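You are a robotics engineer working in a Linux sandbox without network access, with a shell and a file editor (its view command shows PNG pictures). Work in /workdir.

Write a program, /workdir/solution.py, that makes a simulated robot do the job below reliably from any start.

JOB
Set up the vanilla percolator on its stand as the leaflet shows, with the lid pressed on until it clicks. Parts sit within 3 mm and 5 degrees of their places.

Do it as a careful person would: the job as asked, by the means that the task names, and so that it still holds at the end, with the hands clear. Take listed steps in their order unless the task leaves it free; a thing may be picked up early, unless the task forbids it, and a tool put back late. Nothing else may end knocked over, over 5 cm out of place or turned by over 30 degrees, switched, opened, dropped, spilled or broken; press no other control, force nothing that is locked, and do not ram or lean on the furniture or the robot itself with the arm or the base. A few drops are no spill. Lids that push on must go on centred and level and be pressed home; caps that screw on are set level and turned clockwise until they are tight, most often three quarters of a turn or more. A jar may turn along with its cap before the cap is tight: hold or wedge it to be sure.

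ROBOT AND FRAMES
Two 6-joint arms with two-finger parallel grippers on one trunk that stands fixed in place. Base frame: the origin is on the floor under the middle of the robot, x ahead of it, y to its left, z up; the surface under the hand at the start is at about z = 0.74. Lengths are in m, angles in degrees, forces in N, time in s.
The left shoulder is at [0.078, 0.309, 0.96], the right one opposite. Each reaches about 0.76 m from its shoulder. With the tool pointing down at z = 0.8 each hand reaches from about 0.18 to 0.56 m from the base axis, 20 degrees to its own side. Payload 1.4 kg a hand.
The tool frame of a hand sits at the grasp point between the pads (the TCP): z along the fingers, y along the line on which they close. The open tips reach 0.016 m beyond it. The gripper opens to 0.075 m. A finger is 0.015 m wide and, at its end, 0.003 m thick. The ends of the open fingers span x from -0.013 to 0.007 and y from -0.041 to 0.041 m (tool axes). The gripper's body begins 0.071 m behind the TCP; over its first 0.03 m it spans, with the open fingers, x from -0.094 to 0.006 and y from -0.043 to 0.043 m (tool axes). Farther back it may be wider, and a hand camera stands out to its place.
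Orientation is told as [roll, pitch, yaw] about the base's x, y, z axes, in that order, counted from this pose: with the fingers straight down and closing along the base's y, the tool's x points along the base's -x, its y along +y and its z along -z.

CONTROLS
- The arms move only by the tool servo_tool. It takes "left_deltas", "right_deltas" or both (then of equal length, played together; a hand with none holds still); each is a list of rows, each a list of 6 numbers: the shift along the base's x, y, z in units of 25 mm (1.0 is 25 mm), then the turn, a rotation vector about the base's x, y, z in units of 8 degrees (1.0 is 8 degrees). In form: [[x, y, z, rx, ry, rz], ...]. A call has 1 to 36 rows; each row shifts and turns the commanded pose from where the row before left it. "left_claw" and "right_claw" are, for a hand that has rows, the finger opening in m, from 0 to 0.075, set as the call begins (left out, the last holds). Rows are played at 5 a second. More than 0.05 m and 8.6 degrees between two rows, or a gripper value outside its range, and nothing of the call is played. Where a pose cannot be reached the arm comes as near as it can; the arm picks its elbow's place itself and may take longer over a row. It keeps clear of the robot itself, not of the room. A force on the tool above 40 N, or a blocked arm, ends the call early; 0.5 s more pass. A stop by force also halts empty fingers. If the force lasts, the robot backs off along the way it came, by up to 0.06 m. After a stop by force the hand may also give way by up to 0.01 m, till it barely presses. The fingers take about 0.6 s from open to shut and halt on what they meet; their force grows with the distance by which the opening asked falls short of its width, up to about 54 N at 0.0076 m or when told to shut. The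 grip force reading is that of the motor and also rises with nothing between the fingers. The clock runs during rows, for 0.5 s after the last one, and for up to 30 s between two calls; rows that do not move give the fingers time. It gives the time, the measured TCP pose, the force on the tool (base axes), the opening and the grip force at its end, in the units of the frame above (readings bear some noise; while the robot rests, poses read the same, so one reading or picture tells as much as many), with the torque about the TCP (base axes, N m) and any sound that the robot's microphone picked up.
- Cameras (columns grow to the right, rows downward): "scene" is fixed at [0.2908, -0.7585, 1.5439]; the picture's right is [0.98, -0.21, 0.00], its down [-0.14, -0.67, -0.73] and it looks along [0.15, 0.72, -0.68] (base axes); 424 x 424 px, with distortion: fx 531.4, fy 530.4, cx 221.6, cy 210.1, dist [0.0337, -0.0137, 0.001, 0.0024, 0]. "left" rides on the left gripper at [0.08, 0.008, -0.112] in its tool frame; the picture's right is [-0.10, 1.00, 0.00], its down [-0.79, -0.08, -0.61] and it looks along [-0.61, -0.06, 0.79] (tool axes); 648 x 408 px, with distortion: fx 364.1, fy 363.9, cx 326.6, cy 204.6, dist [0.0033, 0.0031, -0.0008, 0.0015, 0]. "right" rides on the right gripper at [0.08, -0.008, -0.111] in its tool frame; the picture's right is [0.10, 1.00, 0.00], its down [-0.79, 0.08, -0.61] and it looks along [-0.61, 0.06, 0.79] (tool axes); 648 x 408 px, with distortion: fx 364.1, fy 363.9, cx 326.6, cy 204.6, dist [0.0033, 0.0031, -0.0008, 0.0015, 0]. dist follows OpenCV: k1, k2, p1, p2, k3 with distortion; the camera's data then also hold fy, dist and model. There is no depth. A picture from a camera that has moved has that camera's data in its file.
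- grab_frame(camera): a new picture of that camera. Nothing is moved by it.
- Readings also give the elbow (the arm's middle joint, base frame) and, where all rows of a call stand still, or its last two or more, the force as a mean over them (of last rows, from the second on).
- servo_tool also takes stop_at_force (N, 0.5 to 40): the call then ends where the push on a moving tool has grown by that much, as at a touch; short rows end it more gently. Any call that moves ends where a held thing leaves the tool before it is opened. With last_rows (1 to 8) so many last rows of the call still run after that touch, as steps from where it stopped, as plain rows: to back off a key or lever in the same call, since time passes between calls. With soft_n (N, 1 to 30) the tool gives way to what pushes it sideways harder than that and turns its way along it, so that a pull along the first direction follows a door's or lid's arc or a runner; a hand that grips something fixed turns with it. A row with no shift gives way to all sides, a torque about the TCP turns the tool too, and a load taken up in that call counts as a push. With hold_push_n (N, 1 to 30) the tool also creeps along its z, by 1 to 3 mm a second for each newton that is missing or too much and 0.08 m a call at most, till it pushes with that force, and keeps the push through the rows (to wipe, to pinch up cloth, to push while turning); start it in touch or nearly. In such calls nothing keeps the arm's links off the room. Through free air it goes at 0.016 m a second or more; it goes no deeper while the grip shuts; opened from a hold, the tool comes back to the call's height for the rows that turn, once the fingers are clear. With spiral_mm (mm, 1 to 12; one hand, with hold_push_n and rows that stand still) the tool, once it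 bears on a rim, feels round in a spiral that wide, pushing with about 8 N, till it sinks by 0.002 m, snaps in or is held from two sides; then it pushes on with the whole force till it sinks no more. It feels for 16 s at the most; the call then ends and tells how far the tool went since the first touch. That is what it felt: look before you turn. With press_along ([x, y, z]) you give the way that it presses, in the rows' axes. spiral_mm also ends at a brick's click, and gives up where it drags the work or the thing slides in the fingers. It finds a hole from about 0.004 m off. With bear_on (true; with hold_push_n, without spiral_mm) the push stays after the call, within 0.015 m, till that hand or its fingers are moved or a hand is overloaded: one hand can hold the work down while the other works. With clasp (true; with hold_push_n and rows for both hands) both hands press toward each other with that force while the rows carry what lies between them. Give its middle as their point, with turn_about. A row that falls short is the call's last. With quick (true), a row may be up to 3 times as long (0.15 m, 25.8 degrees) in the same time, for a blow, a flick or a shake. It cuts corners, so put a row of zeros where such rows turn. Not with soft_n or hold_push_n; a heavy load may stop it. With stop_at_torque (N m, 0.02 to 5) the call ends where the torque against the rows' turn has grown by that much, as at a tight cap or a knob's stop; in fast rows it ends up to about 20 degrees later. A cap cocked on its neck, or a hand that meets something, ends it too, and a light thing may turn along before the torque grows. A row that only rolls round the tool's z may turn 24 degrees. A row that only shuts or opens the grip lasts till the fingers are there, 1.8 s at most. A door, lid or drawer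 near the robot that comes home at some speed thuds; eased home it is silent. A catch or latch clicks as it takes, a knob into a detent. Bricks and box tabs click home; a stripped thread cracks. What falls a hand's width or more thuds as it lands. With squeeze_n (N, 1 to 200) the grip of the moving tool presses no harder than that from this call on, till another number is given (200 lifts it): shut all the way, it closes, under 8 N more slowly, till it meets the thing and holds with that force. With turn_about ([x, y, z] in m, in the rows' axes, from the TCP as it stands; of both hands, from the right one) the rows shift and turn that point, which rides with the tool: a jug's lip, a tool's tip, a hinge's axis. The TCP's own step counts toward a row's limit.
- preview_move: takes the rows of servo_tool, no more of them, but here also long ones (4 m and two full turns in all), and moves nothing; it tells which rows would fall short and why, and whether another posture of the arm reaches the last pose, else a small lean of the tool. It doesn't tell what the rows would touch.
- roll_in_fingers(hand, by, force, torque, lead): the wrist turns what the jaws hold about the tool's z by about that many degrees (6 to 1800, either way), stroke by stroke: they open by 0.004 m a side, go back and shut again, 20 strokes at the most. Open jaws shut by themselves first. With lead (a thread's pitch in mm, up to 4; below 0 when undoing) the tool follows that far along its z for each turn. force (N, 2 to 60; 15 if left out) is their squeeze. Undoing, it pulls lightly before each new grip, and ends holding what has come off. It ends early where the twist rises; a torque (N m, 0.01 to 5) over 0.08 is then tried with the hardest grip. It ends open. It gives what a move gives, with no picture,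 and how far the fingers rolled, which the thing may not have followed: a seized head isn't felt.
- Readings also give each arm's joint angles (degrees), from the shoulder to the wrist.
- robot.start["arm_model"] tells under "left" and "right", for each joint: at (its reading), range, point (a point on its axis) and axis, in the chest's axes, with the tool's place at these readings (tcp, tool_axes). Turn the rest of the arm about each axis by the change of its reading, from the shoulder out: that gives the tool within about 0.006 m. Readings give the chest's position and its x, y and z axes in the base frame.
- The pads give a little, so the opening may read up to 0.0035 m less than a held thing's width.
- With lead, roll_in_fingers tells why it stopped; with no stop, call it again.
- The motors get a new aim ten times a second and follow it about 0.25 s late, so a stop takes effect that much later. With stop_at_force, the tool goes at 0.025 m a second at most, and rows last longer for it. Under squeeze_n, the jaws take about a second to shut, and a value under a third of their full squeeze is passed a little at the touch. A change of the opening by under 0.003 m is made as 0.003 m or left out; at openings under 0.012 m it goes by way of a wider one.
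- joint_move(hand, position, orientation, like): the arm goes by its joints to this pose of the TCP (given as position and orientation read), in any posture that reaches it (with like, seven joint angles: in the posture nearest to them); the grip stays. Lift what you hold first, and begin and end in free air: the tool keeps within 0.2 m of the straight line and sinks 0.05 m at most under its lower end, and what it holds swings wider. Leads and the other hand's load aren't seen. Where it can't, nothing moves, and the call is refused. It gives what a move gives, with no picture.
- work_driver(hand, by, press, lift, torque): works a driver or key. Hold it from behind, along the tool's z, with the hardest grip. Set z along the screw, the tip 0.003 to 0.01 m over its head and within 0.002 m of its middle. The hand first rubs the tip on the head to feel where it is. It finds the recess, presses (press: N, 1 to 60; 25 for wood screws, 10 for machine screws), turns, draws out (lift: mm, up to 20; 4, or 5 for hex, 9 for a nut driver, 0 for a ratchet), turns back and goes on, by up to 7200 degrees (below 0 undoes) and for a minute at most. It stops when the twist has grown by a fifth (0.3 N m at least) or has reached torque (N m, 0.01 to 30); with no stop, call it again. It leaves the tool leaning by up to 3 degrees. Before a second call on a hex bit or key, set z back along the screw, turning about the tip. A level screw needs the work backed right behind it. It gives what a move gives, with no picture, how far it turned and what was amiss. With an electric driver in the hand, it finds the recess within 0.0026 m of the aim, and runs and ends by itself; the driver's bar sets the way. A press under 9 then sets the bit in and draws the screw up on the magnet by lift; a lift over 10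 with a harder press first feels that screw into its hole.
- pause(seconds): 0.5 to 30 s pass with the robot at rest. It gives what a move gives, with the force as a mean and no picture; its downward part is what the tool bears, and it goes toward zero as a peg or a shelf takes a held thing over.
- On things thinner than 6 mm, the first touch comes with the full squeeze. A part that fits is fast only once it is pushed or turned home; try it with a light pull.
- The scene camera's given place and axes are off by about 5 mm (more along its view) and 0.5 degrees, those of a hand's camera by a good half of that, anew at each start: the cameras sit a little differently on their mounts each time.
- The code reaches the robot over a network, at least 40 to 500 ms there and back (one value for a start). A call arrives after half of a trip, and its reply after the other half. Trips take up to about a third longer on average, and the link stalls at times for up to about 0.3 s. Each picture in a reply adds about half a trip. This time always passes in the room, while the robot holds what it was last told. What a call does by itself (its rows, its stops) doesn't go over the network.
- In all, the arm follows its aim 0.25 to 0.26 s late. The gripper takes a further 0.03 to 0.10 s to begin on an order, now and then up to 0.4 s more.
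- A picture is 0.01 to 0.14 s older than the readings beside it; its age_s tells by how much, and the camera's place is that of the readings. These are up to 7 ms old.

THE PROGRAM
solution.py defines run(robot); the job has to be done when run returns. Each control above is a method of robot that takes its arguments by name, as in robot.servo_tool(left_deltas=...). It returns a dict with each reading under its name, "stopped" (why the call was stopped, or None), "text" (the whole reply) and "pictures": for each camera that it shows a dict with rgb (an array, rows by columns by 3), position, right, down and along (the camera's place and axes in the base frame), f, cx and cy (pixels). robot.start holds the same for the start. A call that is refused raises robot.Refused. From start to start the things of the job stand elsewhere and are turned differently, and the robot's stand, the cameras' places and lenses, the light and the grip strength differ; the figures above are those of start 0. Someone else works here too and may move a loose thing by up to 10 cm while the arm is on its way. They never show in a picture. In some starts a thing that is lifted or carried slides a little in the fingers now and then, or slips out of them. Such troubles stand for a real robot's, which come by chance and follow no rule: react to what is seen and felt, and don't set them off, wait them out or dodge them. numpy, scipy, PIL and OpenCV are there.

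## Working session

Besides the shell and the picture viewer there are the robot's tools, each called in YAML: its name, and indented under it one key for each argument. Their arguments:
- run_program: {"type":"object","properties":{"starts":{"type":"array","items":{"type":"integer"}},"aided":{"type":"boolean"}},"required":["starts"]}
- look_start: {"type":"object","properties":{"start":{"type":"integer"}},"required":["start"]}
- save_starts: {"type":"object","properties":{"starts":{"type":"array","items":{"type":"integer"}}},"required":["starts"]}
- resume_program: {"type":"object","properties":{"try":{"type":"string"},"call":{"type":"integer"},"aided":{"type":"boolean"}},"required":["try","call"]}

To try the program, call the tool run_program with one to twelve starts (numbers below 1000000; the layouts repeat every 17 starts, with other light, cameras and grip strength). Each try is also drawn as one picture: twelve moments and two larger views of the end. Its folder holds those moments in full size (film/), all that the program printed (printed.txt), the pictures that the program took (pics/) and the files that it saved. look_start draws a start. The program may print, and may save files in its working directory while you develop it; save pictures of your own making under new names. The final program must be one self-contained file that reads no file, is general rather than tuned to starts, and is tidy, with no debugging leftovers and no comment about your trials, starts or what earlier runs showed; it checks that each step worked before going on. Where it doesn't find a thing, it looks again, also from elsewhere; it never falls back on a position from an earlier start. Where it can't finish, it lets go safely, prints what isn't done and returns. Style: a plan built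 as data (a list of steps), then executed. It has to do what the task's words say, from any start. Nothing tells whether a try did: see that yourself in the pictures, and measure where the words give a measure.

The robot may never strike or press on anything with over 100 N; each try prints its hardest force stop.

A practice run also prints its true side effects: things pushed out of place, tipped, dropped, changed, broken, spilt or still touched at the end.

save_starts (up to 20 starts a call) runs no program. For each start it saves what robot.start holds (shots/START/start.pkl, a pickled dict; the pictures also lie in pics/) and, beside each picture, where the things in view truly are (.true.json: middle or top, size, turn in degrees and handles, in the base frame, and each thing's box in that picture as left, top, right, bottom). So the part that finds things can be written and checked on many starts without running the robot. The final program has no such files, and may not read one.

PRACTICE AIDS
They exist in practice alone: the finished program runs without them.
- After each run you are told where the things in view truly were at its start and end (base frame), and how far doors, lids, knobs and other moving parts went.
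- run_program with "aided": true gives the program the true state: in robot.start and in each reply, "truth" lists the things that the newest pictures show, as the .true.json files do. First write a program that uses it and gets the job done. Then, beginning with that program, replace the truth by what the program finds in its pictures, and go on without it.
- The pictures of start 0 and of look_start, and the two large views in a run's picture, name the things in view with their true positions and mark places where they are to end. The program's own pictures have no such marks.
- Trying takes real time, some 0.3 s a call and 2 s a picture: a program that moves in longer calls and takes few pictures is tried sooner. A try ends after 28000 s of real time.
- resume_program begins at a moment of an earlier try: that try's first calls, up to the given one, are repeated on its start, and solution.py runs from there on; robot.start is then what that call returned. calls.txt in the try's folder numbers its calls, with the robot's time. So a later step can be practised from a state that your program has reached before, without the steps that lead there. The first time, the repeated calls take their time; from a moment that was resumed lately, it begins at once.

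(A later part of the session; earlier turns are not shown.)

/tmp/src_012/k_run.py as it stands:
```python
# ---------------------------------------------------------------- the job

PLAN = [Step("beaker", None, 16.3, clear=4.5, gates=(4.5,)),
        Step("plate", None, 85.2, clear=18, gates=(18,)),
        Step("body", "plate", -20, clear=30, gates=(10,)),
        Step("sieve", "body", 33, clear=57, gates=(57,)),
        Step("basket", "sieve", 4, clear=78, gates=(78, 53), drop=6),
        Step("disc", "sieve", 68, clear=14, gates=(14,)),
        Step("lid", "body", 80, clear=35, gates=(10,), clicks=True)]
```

```bash
cd /workdir && cat src/i_plan.py
```

```text
# ---------------------------------------------------------------- planning grips


@dataclass(frozen=True)
class Seat:
    """How a part comes to rest. Heights are in mm."""
    onto: str | None = None  # the part on whose axis it sits; None: the stand
    height: float = 0  # of the seat over the origin of that part
    clear: float = 0  # over the seat, where the part first comes near something
    gates: tuple = ()  # over the seat, where it has to enter a narrow opening
    drop: float = 0  # over the seat, where the fingers have to let go


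SEATS = {"beaker": Seat(None, 16.3, clear=4.5, gates=(4.5,)),
         "plate": Seat(None, 85.8, clear=17.5, gates=(17.5,)),
         "body": Seat("plate", -20, clear=30, gates=(10,)),
         "sieve": Seat("body", 33.6, clear=56, gates=(56,)),
         "basket": Seat("sieve", 4, clear=78, gates=(78, 52), drop=6),
         "disc": Seat("sieve", 68, clear=14, gates=(14,)),
         "lid": Seat("body", 80.8, clear=34, gates=(8,))}
BODY_IN_CUP = frame(np.array([-50, 245.3, 1.7]) * MM)

# Where the parts may be gripped: the wall's radius, the height of the fingers' lowest corner,
# the point of the tool's z axis that lies on the part's axis (all in mm), and a cost.
GRIPS = {"beaker": [(24.2, 34, 7, 0), (24.2, 42, 8, 0.4), (24, 22, 7, 0.4)],
         "plate": [(27.9, -2.5, 9, 0), (27.9, 1.5, 9, 0.6)],
         "body": [(26, 50, 8, 0), (26, 40, 7, 0.2)],
         "sieve": [(5.9, 63, 9, 0), (5.9, 68, 10, 0.5), (5.9, 40, 10, 1)],
         "basket": [(22, 50, 9, 0), (22, 53, 9, 0.6), (22, 24, 7, 1)],
         "disc": [(12, 4.7, 10, 0)],
         "lid": [(29.4, 22, 7, 0), (29.4, 30, 8, 0.4), (29.4, 10, 7, 0.4)]}
# Headings at which the pads lie flat on the plate, each with how far askew the fingers may come, to turn it.
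PLATE_HEADINGS = np.array([(sense * heading, sense * askew) for sense in (1, -1) for heading, askew in
                           [(73, -16), (73, -8), (73, 0), (90, 0), (107, 0), (107, 8), (107, 16)]]) * DEG
SPINS = spin(np.arange(36) * 10 * DEG)
APPROACH = 45 * MM
HOVER = 14 * MM
LIFT = 30 * MM
DRAG = 45 * MM
COST_LIMIT = 14


@dataclass
class Move:
    """A way for one hand to take a part up and to set it down."""
    side: str
    hold: Hold
    grasp: np.ndarray  # the tool's pose in the part's axes before the fingers shut
    goal: np.ndarray
    way_in: np.ndarray  # from the grip to where the hand waits before it
    cost: float


def seat_of(cell, name):
    """The pose in which a part is to sit, going by what is already in place."""
    onto, height = SEATS[name].onto, SEATS[name].height
    below = cell.places[onto] if onto in cell.seated else seat_of(cell, onto) if onto else WORLD
    return below @ frame(UP * height * MM)


def in_seat(cell, name):
    """Whether a part, as it was last measured, sits where it belongs."""
    if name not in cell.places:
        return False
    pose = cell.places[name]
    miss = middle_of(name, pose) - middle_of(name, seat_of(cell, name))
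    square = SHAPES[name].turned or abs(pose[1, 0]) < math.sin(3 * DEG)
    return length(miss[:2]) < 2.7 * MM and abs(miss[2]) < 3 * MM and tilt_of(pose) < 4.5 * DEG and square


@cache
def grasps(name):
    """Tool poses in the part's axes before and after the fingers shut, the width between the pads and a cost."""
    shape, found = SHAPES[name], []
    for radius, low, reach, cost in GRIPS[name]:
        for lean in np.arange(-165, 181, 7.5) * DEG:
            height = low + (16 - reach) * math.cos(lean) + 5 * abs(math.sin(lean))
            for heading, askew in [(0, 0)] if shape.turned else PLATE_HEADINGS:
                tool = tool_pose(UP * height * MM, lean, heading) @ frame(-UP * reach * MM)
                points, margins = hand_cloud(round(2 * radius + 1))
                gaps = shape.distance(apply(tool, points), HORIZON + margins) - margins * (margins > 4 * MM)
                if gaps.min() > -0.2 * MM:
                    awkward = min(((lean - 38 * DEG) / (35 * DEG)) ** 2, 1.5) + abs(askew) / (10 * DEG)
                    found.append((spin(askew) @ tool, tool, 2 * radius * MM, cost + awkward))
    return [np.array(column) for column in zip(*found)]


def spins_of(name):
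    return SPINS if SHAPES[name].turned else SPINS[::18]


def wide(width):
    """The opening with which the fingers go round a part."""
    return min(OPEN, 1.25 * width + 10 * MM)


def loose(width):
    """The opening with which they leave it."""
    return min(OPEN, width + 14 * MM)


def backed(tools, distance):
    return shifted(tools, -distance * axis_of(tools))


def reach_cost(cell, side, tools, rise):
    """How awkward it is to have the tool at these poses, to lift it from there and to back it away."""
    costs = np.full(tools.shape[:-2], np.inf)
    camera = point_at(tools, [84 * MM, 0, -117 * MM])
    likely = (axis_of(tools)[..., 2] < 0.15) & (camera[..., 2] > 10 * MM)
    likely[likely] = cell.posture(side, tools[likely], 0)[1] > -8 * DEG
    if likely.any():
        tools = tools[likely]
        angles, room = cell.posture(side, np.array([tools, shifted(tools, UP * rise), backed(tools, APPROACH)]), 1)
        room = room.min(0)
        costs[likely] = np.where(room > JOINT_ROOM, (np.maximum(0, 14 * DEG - room) / (7 * DEG)) ** 2
                                 + ((angles[0, :, 4] - 90 * DEG) / (60 * DEG)) ** 2
                                 + (angles[0, :, 5] / (150 * DEG)) ** 2 + cell.dislike(side, tools), np.inf)
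    return costs


def best_stance(cell, side, name, tools, costs, opening):
    """Of some tool poses round a part, the best free one: its cost, its index and the way out from it."""
    best, order = (np.inf, None, None), np.argsort(costs)[:np.isfinite(costs).sum()]
    for batch in np.array_split(order, 1 + len(order) // 4):
        for upward in (0, 1):
            if len(batch) == 0 or costs[batch[0]] + 0.2 * upward > best[0]:
                break
            ways = APPROACH * unit(upward * UP - (1 - 0.8 * upward) * axis_of(tools[batch]))
            poses = np.concatenate([shifted(tools[batch], share * ways) for share in (0, 0.4, 1)])
            gaps = cell.clearance(side, poses, opening, without=[name], parked=True,
                                  angles=cell.posture(side, poses, 1)[0]).reshape(3, -1) - [[0], [MM], [3 * MM]]
            totals = costs[batch] + 0.2 * upward + np.where(gaps.min(0) > 0.3 * MM, 0, np.inf) \
                + ((np.maximum(0, 9 * MM - gaps) / (6 * MM)) ** 2).sum(0)
            index = totals.argmin()
            best = min(best, (totals[index], batch[index], ways[index]), key=lambda found: found[0])
    return best


class Stances:
    """The ways in which the hands can stand round a part at a pose, worked out as they are asked for."""

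    def __init__(self, cell, name, pose, rise=LIFT, holding=False):
        coming, held, widths, _ = grasps(name)
        self.cell, self.name, self.pose, self.known = cell, name, pose, {}
        self.openings = [loose(width) if holding else wide(width) for width in widths]
        self.tools = pose @ spins_of(name) @ (held if holding else coming)[:, None]
        self.costs = {side: reach_cost(cell, side, self.tools, rise) for side in SIDES}

    def bound(self, side):
        """Per grasp, a cost that its best stance does not fall below."""
        return self.costs[side].min(1)

    def best(self, side, grasp):
        if (side, grasp) not in self.known:
            self.known[side, grasp] = best_stance(self.cell, side, self.name, self.tools[grasp], self.costs[side][grasp],
                                                  self.openings[grasp])
        return self.known[side, grasp]


def seat_stances(cell, name):
    seat = SEATS[name]
    pose = frame(origin(seat_of(cell, name)) + UP * seat.drop * MM)
    return Stances(cell, name, pose, (seat.clear - seat.drop) * MM + HOVER, holding=True)


def best_move(start, end, limit=COST_LIMIT):
    """The best move between two sets of stances, or None."""
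    coming, held, widths, costs = grasps(start.name)
    bounds = sorted((bound, side, grasp) for side in SIDES
                    for grasp, bound in enumerate(costs + start.bound(side) + end.bound(side)))
    best = None
    for bound, side, grasp in bounds:
        if bound >= limit:
            break
        first, taken, way_in = start.best(side, grasp)
        second, left, _ = end.best(side, grasp) if first < limit else (np.inf, None, None)
        if costs[grasp] + first + second < limit:
            limit = costs[grasp] + first + second
            spun = spins_of(start.name)[taken]
            hold = Hold(start.name, inverse(spun @ held[grasp]), widths[grasp])
            best = Move(side, hold, spun @ coming[grasp], end.tools[grasp, left] @ hold.grip, way_in, limit)
    return best


def elbow_room(cell, name, pose):
    """How far a part at this pose would be from the other things on the bench."""
    others = [(shape, place) for shape, place in cell.things() if shape is not SHAPES[name]]
    cloud = apply(pose, SHAPES[name].cloud[::4])
    return min(shape.distance(apply(inverse(place), cloud), 60 * MM).min()
               for shape, place in others + [(SUPPORTS, WORLD), (NEIGHBOURS, WORLD)])


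def free_rests(cell, name, pose, tilts=None):
    """Poses in which a part that is now at this pose could rest on free ground; the handiest first."""
    places = np.mgrid[-220:101:40, -280:281:40].reshape(2, -1).T * MM
    places = places[(places[:, 0] < -90 * MM) | (abs(places[:, 1]) > 150 * MM)]
    steep = min(tilt_of(pose) / DEG + 30, 120)
    steady = [86] if name == "body" else [tilt for tilt in RESTING_TILTS[name] if tilt == 0 or 60 < tilt < steep]
    found = [(-1, BODY_IN_CUP)] if name == "body" else []
    for tilt in tilts or steady:
        headings = np.arange(0, 360, 30 if tilt or not SHAPES[name].turned else 360) * DEG
        for rest in resting_poses(name, tilt, places, headings).reshape(-1, 4, 4):
            room = elbow_room(cell, name, rest)
            if np.ptp(ground_level(apply(rest, SHAPES[name].cloud[::4]))) < 1.5 * MM and room > 25 * MM:
                middle = middle_of(name, rest)
                found.append((length(middle - middle_of(name, pose)) + 0.5 * length(middle - [-0.08, 0, 0])
                              + 0.08 * angle_between(axis_of(rest), [1, 0, 0]) - 3 * room + tilt * MM, rest))
    rests = [rest for _, rest in sorted(found, key=lambda item: item[0])]
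    return rests[:30] + rests[30::max(1, len(rests) // 60)]


def best_relay(cell, start, end):
    """A move to a place from which the part can better be taken on, or None."""
    best, fallback, limit = None, None, 2 * COST_LIMIT
    for tried, rest in enumerate(free_rests(cell, start.name, start.pose)):
        first = best_move(start, Stances(cell, start.name, rest, holding=True), min(limit, COST_LIMIT))
        second = first and best_move(Stances(cell, start.name, rest), end, min(limit - first.cost, COST_LIMIT))
        if second:
            best, limit = first, first.cost + second.cost
        elif first and not fallback and angle_between(axis_of(rest), axis_of(start.pose)) > 50 * DEG:
            fallback = first
        if best and limit < 4 + 0.25 * tried:
            break
    return best or fallback


def best_drag(cell):
    """For a disc that no grip reaches: a hand, its pose with the shut fingertips in the hole and the pull, or None.
    Shut fingers may be rolled, which lifts the camera off the bench and lets the hand lean out farther."""
    pose = cell.places["disc"]
    leans, headings, rolls = np.mgrid[41:58:4, -64:65:8, -100:101:20].reshape(3, -1) * DEG
    tools = tool_pose(point_at(pose, UP * 15 * MM), leans, headings) @ spin(rolls) @ frame(-UP * 16 * MM)
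    best, limit = None, COST_LIMIT
    for side in SIDES:
        costs = reach_cost(cell, side, tools, LIFT)
        for swerve in np.array([0, 25, -25, 50, -50]) * DEG:
            pull = DRAG * rotate(spin(swerve), unit((cell.shoulder(side) - origin(pose)) * [1, 1, 0]))
            if (costs < limit).any() and elbow_room(cell, "disc", shifted(pose, pull)) > 12 * MM:
                near = tools[costs < limit]
                gaps = np.min([cell.clearance(side, shifted(near, share * pull), 0, without=["disc"], parked=True)
                               for share in (0, 0.5, 1)], 0)
                totals = costs[costs < limit] + 3 * swerve ** 2 + (np.maximum(0, 10 * MM - gaps) / (3 * MM)) ** 2
                if totals.min() < limit:
                    best, limit = (side, near[totals.argmin()], pull), totals.min()
    return best


def best_release(cell, side, pose, seat):
    """For a held part and its place: the part's rotation, the way out for the hand and the drop, or None."""
    hold = cell.holds[side]
    for drop in seat.drop + np.array([0, 3, 6]):
        tools = shifted(pose, UP * drop * MM) @ spins_of(hold.name) @ inverse(hold.grip)
        costs = reach_cost(cell, side, tools, (seat.clear - drop) * MM + HOVER)
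        cost, index, way_out = best_stance(cell, side, hold.name, tools, costs, loose(hold.width))
        if cost < COST_LIMIT:
            return (tools[index] @ hold.grip)[:3, :3], way_out, drop * MM
    return None
```

```bash
cd /workdir && cat src/j_work.py src/k_run.py
```

```text
# ---------------------------------------------------------------- handling the parts

SQUEEZE = 30
FIRM_TOUCH = 12


def take(cell, move):
    """Grips a part and lifts it clear."""
    side, name, width = move.side, move.hold.name, move.hold.width

    def grasp(share=0):
        return shifted(cell.places[name] @ move.grasp, share * move.way_in)

    ahead = axis_of(grasp()) - grasp()[:3, 0]
    view = look_at(cell, side, middle_of(name, cell.places[name]), 0.25, 58 * DEG,
                   heading=math.atan2(ahead[1], ahead[0]))
    views = [view] if view else []
    if view:
        review(cell, view)
        if sight_rest(cell, name, views) > 6 * MM:
            raise Trouble(f"the {name} has shifted")
    cell.travel(side, grasp(1), wide(width))
    cell.settle(side, grasp(1), 3 * MM, 4 * MM, 3 * MM)
    away = cell.tool(side)
    try:
        for share in (0.3, 0):
            views.append(cell.look(side))
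            review(cell, views[-1])
            pose = cell.places[name]
            if sight_rest(cell, name, views[-1:]) > 5 * MM:
                raise Trouble(f"the {name} has shifted")
            cell.places[name] = refit(name, pose, views).pose
            cell.glide(side, grasp(share), 5 * MM, 3)
            cell.settle(side, grasp(share), 1.5 * MM, (1.2 + 6 * share) * MM, 2 * MM)
        if not width - 7.5 * MM < cell.grip(side, 0, squeeze_n=SQUEEZE) < width + 7.5 * MM:
            cell.grip(side, wide(width))
            cell.lose(name)
            raise Trouble(f"the fingers missed the {name}")
    except Trouble:
        cell.glide(side, away)
        raise
    pose, cell.sounds = cell.places.pop(name), []
    cell.holds[side] = Hold(name, inverse(cell.tool(side)) @ pose @ move.grasp @ move.hold.grip, cell.opening(side))
    rise = LIFT
    if length(origin(pose)[:2]) < 20 * MM:
        rise = max(rise, (origin(seat_of(cell, name)) - origin(pose))[2] + SEATS[name].clear * MM + 8 * MM)
    lifted = shifted(cell.tool(side), UP * rise)
    cell.trim(side, np.r_[UP * 2 * LOAD_SAG, 0, 0, 0])
    cell.glide(side, lifted, 4 * MM)
    sight_load(cell, side, [cell.look(side)])


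def post_observer(cell, side, name, pose):
    """Brings the other hand's camera to where it sees a part from the side. Tells whether it is there."""
    mate, point = other(side), point_at(pose, [0, 0, 10 * MM])
    own = unit((point - origin(cell.calibration.camera(side, cell.reading(side)))) * [1, 1, 0])
    across = np.cross(UP, own) * np.sign(dot(np.cross(UP, own), point - cell.shoulder(mate)))
    blockers = [(shape, place) for shape, place in cell.blockers(mate) if shape is not SHAPES[name]]
    tool = cell.vantage(mate, point, 0.26, 28 * DEG, subject=(SHAPES[name], pose, blockers),
                        heading=math.atan2(across[1], across[0]), pull=2)
    if tool is None or cell.route(mate, tool) is None:
        return False
    cell.travel(mate, tool, OPEN)
    return True


class Descent:
    """A held part on its way down to its seat, or to a resting place if one is given."""

    def __init__(self, cell, side, release, seat, rest=None):
        self.cell, self.side, self.seat, self.rest, self.eyes = cell, side, seat, rest, [side]
        self.hold, self.support = cell.holds[side], cell.places.get(seat.onto)
        self.rotation, self.way_out, self.drop = release

    def place(self):
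        return seat_of(self.cell, self.hold.name) if self.rest is None else self.rest

    def goal(self, height):
        """The tool's pose with the part that far over its place. Past the last opening it makes for the middle."""
        gates = np.array(self.seat.gates or [0]) * MM
        aim = np.clip(height, 0, gates.max())
        position = point_at(self.place(), UP * aim) + UP * (height - aim)
        if self.seat.onto and height < gates.min():
            position[:2] *= 0.5 + 0.5 * aim / gates.min()
        return frame(position, self.rotation) @ inverse(self.hold.grip)

    def tip(self):
        return origin(self.hold.grip)

    def height(self):
        return point_at(self.cell.tool(self.side), self.tip())[2] - origin(self.place())[2]

    def feasible(self):
        """Whether the hand can still go all the way down, as the part now sits in it."""
        cell, tools = self.cell, self.goal(self.drop + 3 * MM)[None]
        angles, room = cell.posture(self.side, tools)
        return room[0] > 0 and cell.clearance(self.side, tools, self.hold.width, angles=angles, parked=True)[0] > -2 * MM

    def views(self):
        """Fresh views, placed by the part on which this one is to sit."""
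        cell, onto = self.cell, self.seat.onto
        views = [cell.look(side) for side in self.eyes]
        if onto:
            fit = track(onto, self.support, about_middle(onto, [0.8, 0.8, 0.4], 1.2), views, enough=0.3)
            if fit.quality > 0.45 and fit.matched.sum() > 22:
                cell.places[onto] = fit.pose
                for view, camera in zip(views, fit.cameras):
                    view.pose, view.doubt = camera, spread(0.1, 0.02)
            elif fit.quality < 0.2 and fit.shown.sum() > 80:
                cell.lose(onto)
                raise Trouble(f"the {onto} is no longer in its seat")
        return views

    def hover(self, height, across):
        self.cell.glide(self.side, self.goal(height), 4 * MM, 3)
        self.cell.settle(self.side, self.goal(height), across, 1.5 * MM, 2.5 * MM, self.tip())

    def sink(self, height):
        """Goes down to a height, easing the part past a rim that it meets. Tells whether it got there."""
        cell, side, goal = self.cell, self.side, self.goal(height)
        cell.glide(side, goal, 3 * MM, 3)
        for nudge in range(6):
            miss = cell.miss(side, goal, self.tip())
            if self.height() < max(height + 2.8 * MM, self.drop + 2.2 * MM):
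                cell.trim(side, miss * [0.5, 0.5, 0.7, 0, 0, 0])
                return True
            if cell.reply[side + "_wrist_force"][2] > FIRM_TOUCH:
                break
            stir = rotate(spin(2.4 * nudge), [0.5 * MM * nudge, 0, 0])
            cell.trim(side, np.r_[1.3 * miss[:2], -0.8 * MM, 0, 0, 0])
            cell.glide(side, shifted(goal, stir), rows=3)
        return False

    def sink_by_stages(self, height):
        top = self.height()
        stages = np.linspace(top, height, 1 + math.ceil(abs(top - height) / (15 * MM)))[1:]
        return all(self.sink(stage) for stage in stages)

    def lower(self):
        """Takes the part from over its place down to it, measuring before each opening."""
        for gate in np.array(self.seat.gates) * MM:
            if gate > self.drop:
                if self.height() > gate + 16 * MM and not self.sink_by_stages(gate + 12 * MM):
                    return False
                self.hover(gate + 4 * MM, 1.5 * MM)
                sight_load(self.cell, self.side, self.views())
                self.cell.settle(self.side, self.goal(gate + 4 * MM), 0.8 * MM, 2 * MM, 3 * MM, self.tip(), 4)
                if not self.sink(max(gate - 4.5 * MM, self.drop - MM)):
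                    return False
        slack = min([8, *(gate / 2 for gate in self.seat.gates)]) * MM
        return self.sink_by_stages(self.drop - MM) or self.height() < self.drop + slack

    def enter(self):
        """Brings the part over its place and down into it."""
        cell, side, name = self.cell, self.side, self.hold.name
        top = self.seat.clear * MM + HOVER
        cell.park(other(side))
        cell.travel(side, self.goal(top + 4 * MM))
        cell.settle(side, self.goal(top + 4 * MM), 3 * MM, 5 * MM, 5 * MM, self.tip())
        if self.seat.gates and post_observer(cell, side, name, cell.tool(side) @ self.hold.grip):
            self.eyes.append(other(side))
        for _ in range(4):
            if not sight_load(cell, side, self.views()) and self.rest is None:
                raise Trouble(f"cannot see how the {name} sits in the fingers")
            if not self.feasible():
                raise Trouble(f"the {name} has turned in the fingers")
            self.hover(top - 5 * MM, 1.5 * MM)
            try:
                if self.lower():
                    return
            except Trouble:
                self.back_out(top)
                raise
            self.back_out(top)
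        raise Trouble(f"the {name} does not go in")

    def back_out(self, top):
        """Goes straight up again, with the part or, if it has slipped, without it."""
        cell, side = self.cell, self.side
        if not cell.holds[side]:
            cell.grip(side, loose(self.hold.width))
        cell.trim(side, np.r_[UP * 5 * MM, 0, 0, 0])
        cell.glide(side, shifted(cell.tool(side), UP * max(0, top + 6 * MM - self.height())), 4 * MM)

    def run(self):
        """Sets the part down, lets go and measures where it has come to rest."""
        cell, side, name = self.cell, self.side, self.hold.name
        self.enter()
        tool = cell.tool(side)
        cell.places[name], cell.holds[side] = shifted(tool @ self.hold.grip, -UP * self.height()), None
        cell.grip(side, loose(self.hold.width))
        cell.trim(side, np.r_[UP * 4 * MM, 0, 0, 0])
        cell.glide(side, shifted(tool, self.way_out), 5 * MM)
        sight_rest(cell, name, self.views())


def set_down(cell, side, wish=None):
    """Leaves a held part on free ground; if it can be, in the pose that is wished."""
    name = cell.holds[side].name
    pose = cell.tool(side) @ cell.holds[side].grip
    steady = ([] if wish is None else [wish]) + free_rests(cell, name, pose)
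    for rests, drop in (steady, 0), (steady, 9), (free_rests(cell, name, pose, [tilt_of(pose) / DEG]), 0):
        for rest in rests:
            in_cup = name == "body" and length(origin(rest) - origin(BODY_IN_CUP)) < MM
            seat = Seat(clear=30, gates=(10,), drop=drop) if in_cup else Seat(clear=drop, drop=drop)
            release = best_release(cell, side, rest, seat)
            if release:
                return Descent(cell, side, release, seat, rest).run()
    raise Trouble(f"there is no place to set the {name} down")


def empty_hands(cell):
    for side in SIDES:
        if cell.holds[side]:
            set_down(cell, side)


def present_stances(cell, name):
    """The stances round a part as it rests now."""
    if name == "basket" and 45 * DEG < tilt_of(cell.places[name]) < 135 * DEG:
        check_ends(cell)
    return Stances(cell, name, cell.places[name])


def drag_disc(cell, side, tool, pull):
    """Slides the disc nearer, with the fingertips in its hole."""
    grasp = frame(-origin(cell.places["disc"])) @ tool

    def over(height):
        return shifted(grasp, origin(cell.places["disc"]) + UP * height * MM)

    cell.park(other(side))
    cell.grip(side, MM)
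    cell.travel(side, over(28))
    cell.settle(side, over(28), 3 * MM, 4 * MM, 3 * MM)
    if sight_rest(cell, "disc", [cell.look(side)]) > 6 * MM:
        raise Trouble("the disc has shifted")
    cell.glide(side, over(6), 5 * MM)
    cell.settle(side, over(6), point=UP * 16 * MM)
    cell.glide(side, over(-14), 4 * MM)
    cell.places["disc"] = shifted(cell.places["disc"], pull)
    try:
        cell.glide(side, over(-14), 3 * MM)
    finally:
        cell.glide(side, shifted(cell.tool(side), UP * 35 * MM), 5 * MM)
    cell.lose("disc")
    search(cell)


def relay(cell, start, end):
    """Puts a part where it can be gripped in a way that suits its seat. Tells whether it was moved."""
    move, drags = best_relay(cell, start, end), 0
    while not move and start.name == "disc" and drags < 3 and (drag := best_drag(cell)):
        drag_disc(cell, *drag)
        move, drags = best_relay(cell, present_stances(cell, "disc"), end), drags + 1
    if move:
        take(cell, move)
        set_down(cell, move.side, move.goal)
    return bool(move or drags)


def fetch(cell, name):
    """Takes a part up in a grip with which it can be put in its seat, and returns the hand."""
    empty_hands(cell)
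    for _ in range(4):
        start, end = present_stances(cell, name), seat_stances(cell, name)
        move = best_move(start, end)
        if move:
            take(cell, move)
            return move.side
        if not relay(cell, start, end):
            break
    raise Trouble(f"no hand can bring the {name} to its seat")
# ---------------------------------------------------------------- pressing

# The arm is soft, so a command straight down would push at a slant and tip the percolator over.
# Each joint is therefore offset by just what its share of the wanted force takes.
JOINT_STIFFNESS = np.array([80, 80, 80, 10, 10, 10.0])  # N m per radian
FINGERTIP = np.array([5, 0, 16]) * MM
LID_TOP = 43.4 * MM
PRESS_FORCES = np.arange(4, 37, 4)


def clicked(cell):
    return any(word in sound for sound in cell.sounds for word in ("snap", "click"))


def pressing_stance(cell):
    """The hand and the most upright tool pose with which both fingertips rest on the lid, beside its knob."""
    top = point_at(cell.places["lid"], UP * LID_TOP)
    for lean in np.arange(20, 50, 2) * DEG:
        for side in sides_near(cell, top):
            ahead = unit((top - cell.shoulder(side)) * [1, 1, 0])
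            tool = tool_pose(top - 12 * MM * ahead, lean, math.atan2(ahead[1], ahead[0])) @ frame(-FINGERTIP)
            if cell.posture(side, np.array([tool, shifted(tool, UP * 22 * MM)]))[1].min() > 4 * DEG:
                return side, tool, ahead
    raise Impasse("no hand reaches the top of the lid")


def push(cell, side, direction):
    """Pushes with the fingertips, harder step by step, till a click is heard or they start to wander."""
    chain, base, touch = cell.chains[side], inverse(cell.calibration.world_from_base()), cell.tool(side)
    angles = chain.solve(cell.reading(side))[0]
    links = chain.links(angles)
    levers = point_at(base @ touch, FINGERTIP) - point_at(links, chain.points)
    give = dot(np.cross(levers, rotate(base, direction)), rotate(links, chain.axes)) / JOINT_STIFFNESS
    reached = 0
    for force in PRESS_FORCES:
        cell.play(side, chain.pose(angles + np.outer(np.linspace(reached, force, 5)[1:], give)))
        reached = force
        if clicked(cell) or length(cell.miss(side, touch, FINGERTIP)[:2]) > 5 * MM:
            break
    cell.play(side, chain.pose(angles + np.outer(np.linspace(reached, 0, 12)[1:], give)))


# ---------------------------------------------------------------- the job

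ATTEMPTS = 7


def make_way(cell):
    """Sets forward any part that the growing percolator would put out of reach."""
    empty_hands(cell)
    for index, name in enumerate(SEATS):
        if index and length(middle_of(name, cell.places[name])[:2]) < 0.2:
            with cell.supposing({below: seat_of(cell, below) for below in list(SEATS)[:index]}):
                end = seat_stances(cell, name)
                shut_in = not best_move(Stances(cell, name, cell.places[name]), end, COST_LIMIT / 2)
            if shut_in:
                relay(cell, present_stances(cell, name), end)


def install(cell, name):
    """Puts a part in its seat."""
    if not in_seat(cell, name):
        side = cell.holder(name) or fetch(cell, name)
        hold = cell.holds[side]
        hold.tries += 1
        release = best_release(cell, side, frame(origin(seat_of(cell, name))), SEATS[name])
        if not release or hold.tries > 2:
            set_down(cell, side)
            raise Trouble(f"the {name} needs a new grip")
        Descent(cell, side, release, SEATS[name]).run()
        if not in_seat(cell, name):
            raise Trouble(f"the {name} does not sit right")
    if name not in cell.seated:
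        cell.seated.append(name)


def views_of_stack(cell):
    views = [look_at(cell, side, middle_of("body", cell.places["body"]) + UP * 0.02, 0.3, 25 * DEG) for side in SIDES]
    return [view for view in views if view]


def press_lid(cell):
    """Presses the lid down till it clicks."""
    if clicked(cell):
        return
    side, tool, ahead = pressing_stance(cell)
    cell.park(other(side))
    cell.travel(side, shifted(tool, UP * 22 * MM), 28 * MM)
    try:
        for height, across in ((22 * MM, 2.5 * MM), (5 * MM, 1.5 * MM)):
            cell.glide(side, shifted(tool, UP * height), 4 * MM)
            cell.settle(side, shifted(tool, UP * height), across, point=FINGERTIP)
        cell.glide(side, shifted(tool, -UP * 3 * MM), 2 * MM)
        push(cell, side, ahead * math.tan(10 * DEG) - UP)
    finally:
        cell.trims[side] = np.zeros(6)
        cell.glide(side, shifted(tool, UP * 25 * MM), 6 * MM)
    if not clicked(cell):
        sight_rest(cell, "lid", views_of_stack(cell))
        if not in_seat(cell, "lid"):
            cell.unseat("lid")
        raise Trouble("the lid has not clicked")


def inspect(cell):
    """Looks at the finished percolator from both sides."""
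    views = views_of_stack(cell)
    for name in ("lid", "body", "plate"):
        sight_rest(cell, name, views)
        if not in_seat(cell, name):
            raise Impasse(f"the {name} is out of its seat")


def withdraw(cell):
    """Leaves nothing in the hands, and takes them clear of everything."""
    for side in SIDES:
        for action in (set_down, Cell.park) if cell.holds[side] else (Cell.park,):
            try:
                action(cell, side)
            except (Trouble, cell.robot.Refused) as trouble:
                print(f"While withdrawing: {trouble}.")


@dataclass(frozen=True)
class Step:
    text: str
    action: Callable
    parts: tuple = ()


PLAN = [Step("find the parts", search),
        Step("bring hidden parts forward", make_way),
        Step("stand the beaker in the ring", install, ("beaker",)),
        Step("put the bridge plate on the pins", install, ("plate",)),
        Step("hang the body in the plate", install, ("body",)),
        Step("lower the sieve into the body", install, ("sieve",)),
        Step("slide the basket over the stem", install, ("basket",)),
        Step("put the spreader disc on the stem", install, ("disc",)),
        Step("put the lid on", install, ("lid",)),
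        Step("press the lid till it clicks", press_lid),
        Step("check the percolator", inspect)]


def execute(cell, plan):
    """Works through the steps, going back to one that has come undone. Returns those that are left."""
    index, failures = 0, Counter()
    while index < len(plan) and failures[index] < ATTEMPTS:
        step = plan[index]
        try:
            search(cell)
            step.action(cell, *step.parts)
            index += 1
        except (Trouble, cell.robot.Refused) as trouble:
            print(f"Trying to {step.text}: {trouble}.")
            failures[index] += 1
            index = next((number for number in range(index) if not set(plan[number].parts) <= set(cell.seated)), index)
        except Impasse as impasse:
            print(f"Giving up: {impasse}.")
            break
    return plan[index:]


def run(robot):
    cell = Cell(robot)
    left = execute(cell, PLAN)
    withdraw(cell)
    print("Not done: " + "; ".join(step.text for step in left) + "." if left else "The percolator is set up.")
```

```bash
cd /workdir && cat src/g_cell.py
```

```text
# ---------------------------------------------------------------- moving and looking

HORIZON = 30 * MM
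TRAVEL_GAP = 16 * MM
JOINT_ROOM = 3 * DEG
LOAD_SAG = 4 * MM
UNSEEN_THINGS = Shape(box((-260, 190), (-440, 440), (-8, 88)))
TRUNK = Shape(Block([(x, y, z) for y in (-450, 450) for x, z in ((0, 600), (157, 600), (157, 900), (125, 935), (0, 935))]))
UPPER_ARM_RADIUS = 42 * MM


class Trouble(Exception):
    """A step went wrong in a way that a new attempt may mend."""


class Impasse(Exception):
    """The job cannot be taken any further."""


@dataclass
class Hold:
    """A part in a hand, with its pose in the tool's axes."""
    name: str
    grip: np.ndarray
    width: float
    tries: int = 0  # at putting it in its seat with this grip


def other(side):
    return SIDES[1 - SIDES.index(side)]


def tool_pose(position, tilt, heading):
    """A tool that leans forward from fingers-down by tilt, toward the heading."""
    lean = turn(np.multiply.outer(tilt, [0, -1, 0]))
    return frame(position, spin(heading)[..., :3, :3] @ lean @ FINGERS_DOWN)


PARKED = {side: tool_pose([0.3, y, 0.96], 10 * DEG, 0) for side, y in zip(SIDES, (0.33, -0.33))}


def stride(poses):
    """The lengths of the steps between poses, with turns counted at a hand's length."""
    twists = twist_between(poses[:-1], poses[1:])
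    return np.maximum(length(twists[:, :3]), 0.25 * length(twists[:, 3:]))


class Cell:
    """The robot, and what is known of the things around it."""

    def __init__(self, robot):
        self.robot, self.reply, self.sounds = robot, robot.start, []
        self.chains = {side: Chain(robot.start, side) for side in SIDES}
        self.calibration = Calibration(self.chains, {
            side: inverse(self.reading(side)) @ camera_pose(robot.start["pictures"][side]) for side in SIDES})
        self.aims = {side: self.reading(side) for side in SIDES}
        self.trims = {side: np.zeros(6) for side in SIDES}
        self.holds = {side: None for side in SIDES}
        self.places, self.last_seen, self.seated, self.wary = {}, {}, [], False
        self.finger_views, self.mishaps = {side: [] for side in SIDES}, []

    # -- readings

    def reading(self, side):
        rotation = Rotation.from_euler("xyz", self.reply[side + "_orientation"], degrees=True).as_matrix()
        return frame(self.reply[side + "_position"], rotation @ FINGERS_DOWN)

    def tool(self, side):
        return self.calibration.tool(side, self.reading(side))

    def opening(self, side):
        return self.reply[side + "_grip_width"]

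    def shoulder(self, side):
        return point_at(self.calibration.world_from_base(), self.chains[side].points[0])

    def posture(self, side, tools, rounds=3):
        """Joint readings for tool poses in the world, and the room that they and the true joints have left."""
        chain = self.chains[side]
        angles, room = chain.solve(self.calibration.reading_for(side, tools, rounds))
        true_room = chain.solve(inverse(self.calibration.world_from_base()) @ tools)[1]
        return angles, np.minimum(room, true_room + 5 * DEG)

    def holder(self, name):
        return next((side for side, hold in self.holds.items() if hold and hold.name == name), None)

    def missing(self):
        return [name for name in SHAPES if name not in self.places and not self.holder(name)]

    def unseat(self, name):
        """Takes back that a part, and whatever came after it, is in its seat."""
        if name in self.seated:
            del self.seated[self.seated.index(name):]

    def lose(self, name):
        """Forgets where a part is, but for a pose at which to begin the search."""
        side = self.holder(name)
        if side:
            self.last_seen[name], self.holds[side] = self.tool(side) @ self.holds[side].grip, None
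        else:
            self.last_seen[name] = self.places.pop(name)
        self.unseat(name)

    @contextmanager
    def supposing(self, places):
        """Plans as if some parts were elsewhere."""
        real, self.places = self.places, self.places | places
        try:
            yield
        finally:
            self.places = real

    @contextmanager
    def warily(self):
        """Keeps the hands above the height of anything that may have been moved."""
        self.wary = True
        try:
            yield
        finally:
            self.wary = False

    def things(self):
        """The shapes that stand on the bench, with their poses."""
        return [(FIXTURES, WORLD)] + [(SHAPES[name], pose) for name, pose in self.places.items()]

    # -- clearance

    def obstacles(self, without=()):
        """Shapes with their poses and the extra distance to keep from each."""
        found = [(GROUND, WORLD, 0), (FIXTURES, WORLD, MM), (NEIGHBOURS, WORLD, 6 * MM),
                 (TRUNK, self.calibration.world_from_base(), 0)]
        found += [(SHAPES[name], pose, 2 * MM) for name, pose in self.places.items() if name not in without]
        return found + [(UNSEEN_THINGS, WORLD, 0)] * bool(self.wary or self.missing())

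    def joints(self, side, angles):
        chain = self.chains[side]
        return point_at(self.calibration.world_from_base() @ chain.links(angles), chain.points)

    def arm_balls(self, side, angles, tools):
        """Centres and radii of balls that enclose the arm; the first five cover its links."""
        joints = self.joints(side, angles)
        elbow, wrist, swivel = joints[..., 2, :], joints[..., 3, :], joints[..., 4, :]
        links = np.stack([elbow + share * (wrist - elbow) for share in (0, 0.35, 0.7, 1)] + [swivel], -2)
        hand = np.array([(0, 0, -5, 50), (-20, 0, -45, 70), (-44, 45, -85, 62), (-44, -45, -85, 62),
                         (-44, 0, -160, 55), (40, 0, -122, 20), (84, 0, -117, 26)]) * MM
        return np.concatenate([links, apply(tools, hand[:, :3])], -2), np.r_[np.full(5, 0.05), hand[:, 3]]

    def clearance(self, side, tools, opening, hold=None, without=(), angles=None, parked=False):
        """For each tool pose, the least distance of the arm and its load from the things and from the other arm,
        as that stands or as it will when it is parked."""
        angles = self.posture(side, tools)[0] if angles is None else angles
        points, margins = hand_cloud(round(opening / MM))
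        if hold:
            load = apply(hold.grip, SHAPES[hold.name].cloud[::2])
            points, margins = np.vstack([points, load]), np.r_[margins, np.zeros(len(load))]
        balls, radii = self.arm_balls(side, angles, tools)
        cloud, joints = apply(tools, points), self.joints(side, angles)[:, None]
        least = (from_segment(cloud, joints[..., 1, :], joints[..., 2, :]) - margins).min(1) - UPPER_ARM_RADIUS
        cloud, margins = np.concatenate([cloud, balls[:, :5]], 1), np.r_[margins, radii[:5]]
        for shape, pose, keep in self.obstacles(without):
            near = length(cloud - point_at(pose, shape.middle)) < shape.radius + HORIZON + keep + margins
            gaps = np.full(near.shape, 1.0)
            needs = np.broadcast_to(margins + keep, near.shape)[near]
            gaps[near] = shape.distance(apply(inverse(pose), cloud[near]), HORIZON + needs) - needs
            least = np.minimum(least, gaps.min(1))
        mate = other(side)
        reading = PARKED[mate] if parked else self.reading(mate)
        tool = self.calibration.world_from_base() @ reading if parked else self.tool(mate)
        others, sizes = self.arm_balls(mate, self.chains[mate].solve(reading)[0], tool)
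        gaps = length(balls[:, :, None] - others) - radii[:, None] - sizes
        return np.minimum(np.minimum(least, gaps.min((1, 2)) - 10 * MM), HORIZON)

    def dislike(self, side, tools):
        """A cost for tool poses near those at which something has gone wrong."""
        gaps = [np.maximum(length(origin(tools) - origin(pose)), 0.15 * length(tools[..., :3, :3] - pose[:3, :3]).max(-1))
                for hand, pose in self.mishaps if hand == side]
        return sum(3 * np.exp(-(gap / 0.04) ** 2) for gap in gaps)

    # -- motion

    def play(self, side, aims, opening=None, **options):
        """Sends the arm through commanded poses."""
        aims = np.concatenate([[self.aims[side]], aims])
        turns = turn_vector(aims[1:, :3, :3] @ np.swapaxes(aims[:-1, :3, :3], 1, 2))
        rows = np.c_[np.diff(origin(aims), axis=0) / 0.025, turns / (8 * DEG)]
        if opening is not None:
            options[side + "_claw"] = float(np.clip(opening, 0, OPEN))
        for first in range(0, len(rows), 36):
            self.reply = self.robot.servo_tool(**{side + "_deltas": rows[first:first + 36].tolist()}, **options)
            self.sounds += [str(self.reply["heard"])] if "heard" in self.reply else []
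            self.aims[side] = aims[min(first + 36, len(rows))]
            stopped = self.reply["stopped"] or any("out of reach" in key for key in self.reply)
            if stopped:
                self.aims[side], self.trims[side] = self.reading(side), np.zeros(6)
                self.mishaps.append((side, self.calibration.tool(side, aims[-1])))
            for hand, hold in self.holds.items():
                if hold and self.opening(hand) < hold.width - 8.5 * MM:
                    self.lose(hold.name)
                    raise Trouble(f"the {hold.name} slipped out of the fingers")
            if stopped:
                raise Trouble(f"the {side} hand was stopped")

    def aim_for(self, side, tool):
        """The command for a tool pose, with the correction that was found for the arm's lag."""
        reading, trim = self.calibration.reading_for(side, tool), self.trims[side]
        return frame(origin(reading) + trim[:3], turn(trim[3:]) @ reading[..., :3, :3])

    def glide(self, side, goal, step=8 * MM, rows=2, **options):
        """Moves the tool in a straight line."""
        ends = np.array([self.aims[side], self.aim_for(side, goal)])
        rows = max(rows, math.ceil(stride(ends)[0] / step))
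        self.play(side, between(*ends, np.arange(1, rows + 1) / rows), **options)

    def miss(self, side, goal, point=(0, 0, 0)):
        """The shift of a point of the tool and the turn that are still missing, in the world's axes."""
        tool = self.tool(side)
        return np.r_[point_at(goal, point) - point_at(tool, point), turn_vector(goal[:3, :3] @ tool[:3, :3].T)]

    def trim(self, side, correction):
        limit = np.repeat([25 * MM, 4 * DEG], 3)
        self.trims[side] = np.clip(self.trims[side] + correction, -limit, limit)

    def settle(self, side, goal, across=1.2 * MM, above=2 * MM, below=2 * MM, point=(0, 0, 0), tries=5):
        """Corrects the command till the readings say that a point of the tool is at its goal."""
        for _ in range(tries):
            miss = self.miss(side, goal, point)
            level = -above < miss[2] < below
            if length(miss[:2]) < across and level and length(miss[3:]) < 1.2 * DEG:
                return
            self.trim(side, self.miss(side, goal) * [0.8, 0.8, not level or miss[2] < 0, 0.7, 0.7, 0.7])
            self.glide(side, goal, rows=3)

    def grip(self, side, opening, **options):
        self.play(side, [self.aims[side]] * 4, opening, **options)
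        return self.opening(side)

    def route(self, side, goal):
        """Joint angles along a free way to the goal, or None."""
        chain, hold, opening = self.chains[side], self.holds[side], self.opening(side)
        ends = np.array([self.tool(side), goal])
        (first, last), room = self.posture(side, ends)
        if room[1] < 0:
            return None
        end_gaps = np.minimum(self.clearance(side, ends, opening, hold) - MM, TRAVEL_GAP)

        def shortfall(stops):
            counts = [2 + int(abs(b - a).max() / (2.5 * DEG)) for a, b in zip(stops, stops[1:])]
            angles = np.vstack([np.linspace(a, b, count) for a, b, count in zip(stops, stops[1:], counts)])
            tools = self.calibration.tool(side, chain.pose(angles))
            way = np.r_[0, np.cumsum(stride(tools))]
            ways = np.array([way, way[-1] - way])
            needed = np.maximum(end_gaps[:, None] + 0.15 * ways, np.minimum(end_gaps[:, None] + 0.6 * ways, 0))
            needed = np.minimum(needed.min(0), TRAVEL_GAP)
            return (needed - self.clearance(side, tools, opening, hold, angles=angles)).max(), angles

        def detours():
            yield []
            inward = unit((self.shoulder(side) - origin(ends)) * [1, 1, 0])
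            low = origin(ends)[:, 2]
            for rise in np.arange(0, 0.22, 0.03):
                for pulls in [(0, 0), (0.05, 0), (0, 0.05), (0.05, 0.05), (0.12, 0.12)]:
                    lifts = np.outer(low.max() + rise - low, UP)
                    stops, room = self.posture(side, shifted(ends, lifts + inward * np.array(pulls)[:, None]))
                    if room.min() > JOINT_ROOM:
                        yield list(stops)
            random = np.random.default_rng(0)
            for size in np.linspace(8, 35, 150) * DEG:
                stops = np.array([first, last]) + size * (random.normal(size=(2, 6)) * 0.6 - [0, 1, 0, 0, 0, 0])
                if (stops > chain.limits[:, 0] + JOINT_ROOM).all() and (stops < chain.limits[:, 1] - JOINT_ROOM).all() \
                        and chain.solve(chain.pose(stops))[1].min() > JOINT_ROOM:
                    yield list(stops)

        best = (7 * MM, None)
        for stops in detours():
            best = min(best, shortfall([first, *stops, last]), key=lambda found: found[0])
            if best[0] <= 0:
                break
        return best[1]

    def travel(self, side, goal, opening=None):
        """Takes the tool to a pose on a free way, starting and ending gently."""
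        angles = self.route(side, goal)
        if angles is None:
            self.mishaps.append((side, goal))
            raise Trouble(f"the {side} hand has no free way")
        chain = self.chains[side]
        way = np.r_[0, np.cumsum(stride(chain.pose(angles)) + 1e-9)]
        step = 14 * MM if self.holds[side] else 22 * MM
        count = 3 + int(way[-1] / step)
        pace = np.minimum(np.minimum(np.arange(1, count + 1), np.arange(count, 0, -1)), 3)
        marks = np.cumsum(pace) / pace.sum() * way[-1]
        aims = chain.pose(np.stack([np.interp(marks, way, column) for column in angles.T], 1))
        sag = UP * LOAD_SAG * bool(self.holds[side])
        offset = twist_between(shifted(chain.pose(angles[0]), sag), self.aims[side])
        fading = np.maximum(1 - np.arange(1, count + 1) / min(count, 8), 0)
        aims = nudged(shifted(aims, sag), np.outer(fading, offset))
        self.trims[side] = np.r_[sag, 0, 0, 0]
        self.play(side, np.concatenate([aims, aims[-1:]]), None if self.holds[side] else opening)

    def park(self, side):
        """Draws a hand back to its own side, above everything."""
        goal = self.calibration.world_from_base() @ PARKED[side]
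        if length(origin(goal) - origin(self.tool(side))) > 0.02:
            self.travel(side, goal)

    # -- pictures

    def blockers(self, side):
        """What may stand between a hand's camera and the things that it looks at."""
        mate = other(side)
        held = [(SHAPES[hold.name], self.tool(hand) @ hold.grip) for hand, hold in self.holds.items() if hold]
        return [(hand_shape(round(self.opening(mate) / MM)), self.tool(mate))] + held + self.things()

    def look(self, side):
        """A new picture, placed in the world by the arm's readings and by what it shows of the rig."""
        calibration, opening = self.calibration, self.opening(side)
        picture = self.robot.grab_frame(camera=side)["pictures"][side]
        if not self.holds[side] and opening > 0.06 and len(self.finger_views[side]) < 4:
            self.finger_views[side].append((picture, opening))
            pictures, openings = zip(*self.finger_views[side])
            calibration.tools[side] = sight_fingers([View(item) for item in pictures], openings,
                                                    inverse(calibration.mounts[side])).pose
        view = View(picture)
        reading = view.reading @ inverse(calibration.mounts[side])
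        view.side, view.hand = side, (hand_shape(round(opening / MM)), calibration.tools[side])
        view.blockers = self.blockers(side)
        view.pose, view.doubt = calibration.expect(side, reading)
        fit = sight_rig(view)
        if fit:
            calibration.learn(side, reading, fit.cameras[0], fit.knowledge[0])
            view.pose = fit.cameras[0]
            view.doubt = np.linalg.inv(np.linalg.inv(view.doubt) + fit.knowledge[0]) + spread(0.1, 0.02)
        view.placed = bool(fit) or len(calibration.records[side]) > 2
        view.cached.clear()
        return view

    def vantage(self, side, point, distance, elevation, apart=(), subject=None, heading=None, pull=1):
        """A free tool pose from which the camera sees a point, preferably not along the given directions."""
        outward = point - self.shoulder(side)
        outward = math.atan2(outward[1], outward[0])
        heading = outward if heading is None else heading
        headings, elevations, distances = (grid.ravel() for grid in np.meshgrid(
            outward + np.arange(-100, 101, 12.5) * DEG, elevation + np.arange(-24, 25, 8) * DEG,
            distance * np.array([0.85, 1, 1.2, 1.45])))
        rays = rotate(spin(headings), np.c_[np.cos(elevations), 0 * elevations, -np.sin(elevations)])
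        mount = inverse(self.calibration.tools[side])
        lean = angle_between(axis_of(mount), UP)
        tools = tool_pose([0, 0, 0], 102 * DEG - elevations - lean, headings)
        tools = shifted(tools, point - rays * distances[:, None] - origin(tools @ mount))
        angles, room = self.posture(side, tools)
        costs = pull * (wrapped(headings - heading) / (70 * DEG)) ** 2 + ((elevations - elevation) / (22 * DEG)) ** 2 \
            + (np.log(distances / distance) / 0.3) ** 2 + (np.maximum(0, 12 * DEG - room) / (7 * DEG)) ** 2 \
            + self.dislike(side, tools)
        costs[room <= JOINT_ROOM] = np.inf
        for direction in apart:
            costs += 4 * np.maximum(0, 1 - angle_between(rays, direction) / (55 * DEG))
        order = np.argsort(costs)[:np.isfinite(costs).sum()]
        found = []
        for batch in np.array_split(order, 1 + len(order) // 25):
            gaps = self.clearance(side, tools[batch], self.opening(side), self.holds[side], angles=angles[batch]) \
                if len(batch) else np.zeros(0)
            found += list(batch[gaps > TRAVEL_GAP])
            if len(found) >= (30 if subject else 1):
                break
        if not found:
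            return None
        if subject:
            shape, pose, blockers = subject
            for index in found:
                eye = origin(tools[index] @ mount)
                points = apply(pose, shape.edges(point_at(inverse(pose), eye))[0][::3])
                hidden = np.any([solid.hides(apply(inverse(place), points), point_at(inverse(place), eye))
                                 for solid, place in blockers], 0)
                costs[index] += 8 * hidden.mean()
        return tools[min(found, key=lambda index: costs[index])]
```

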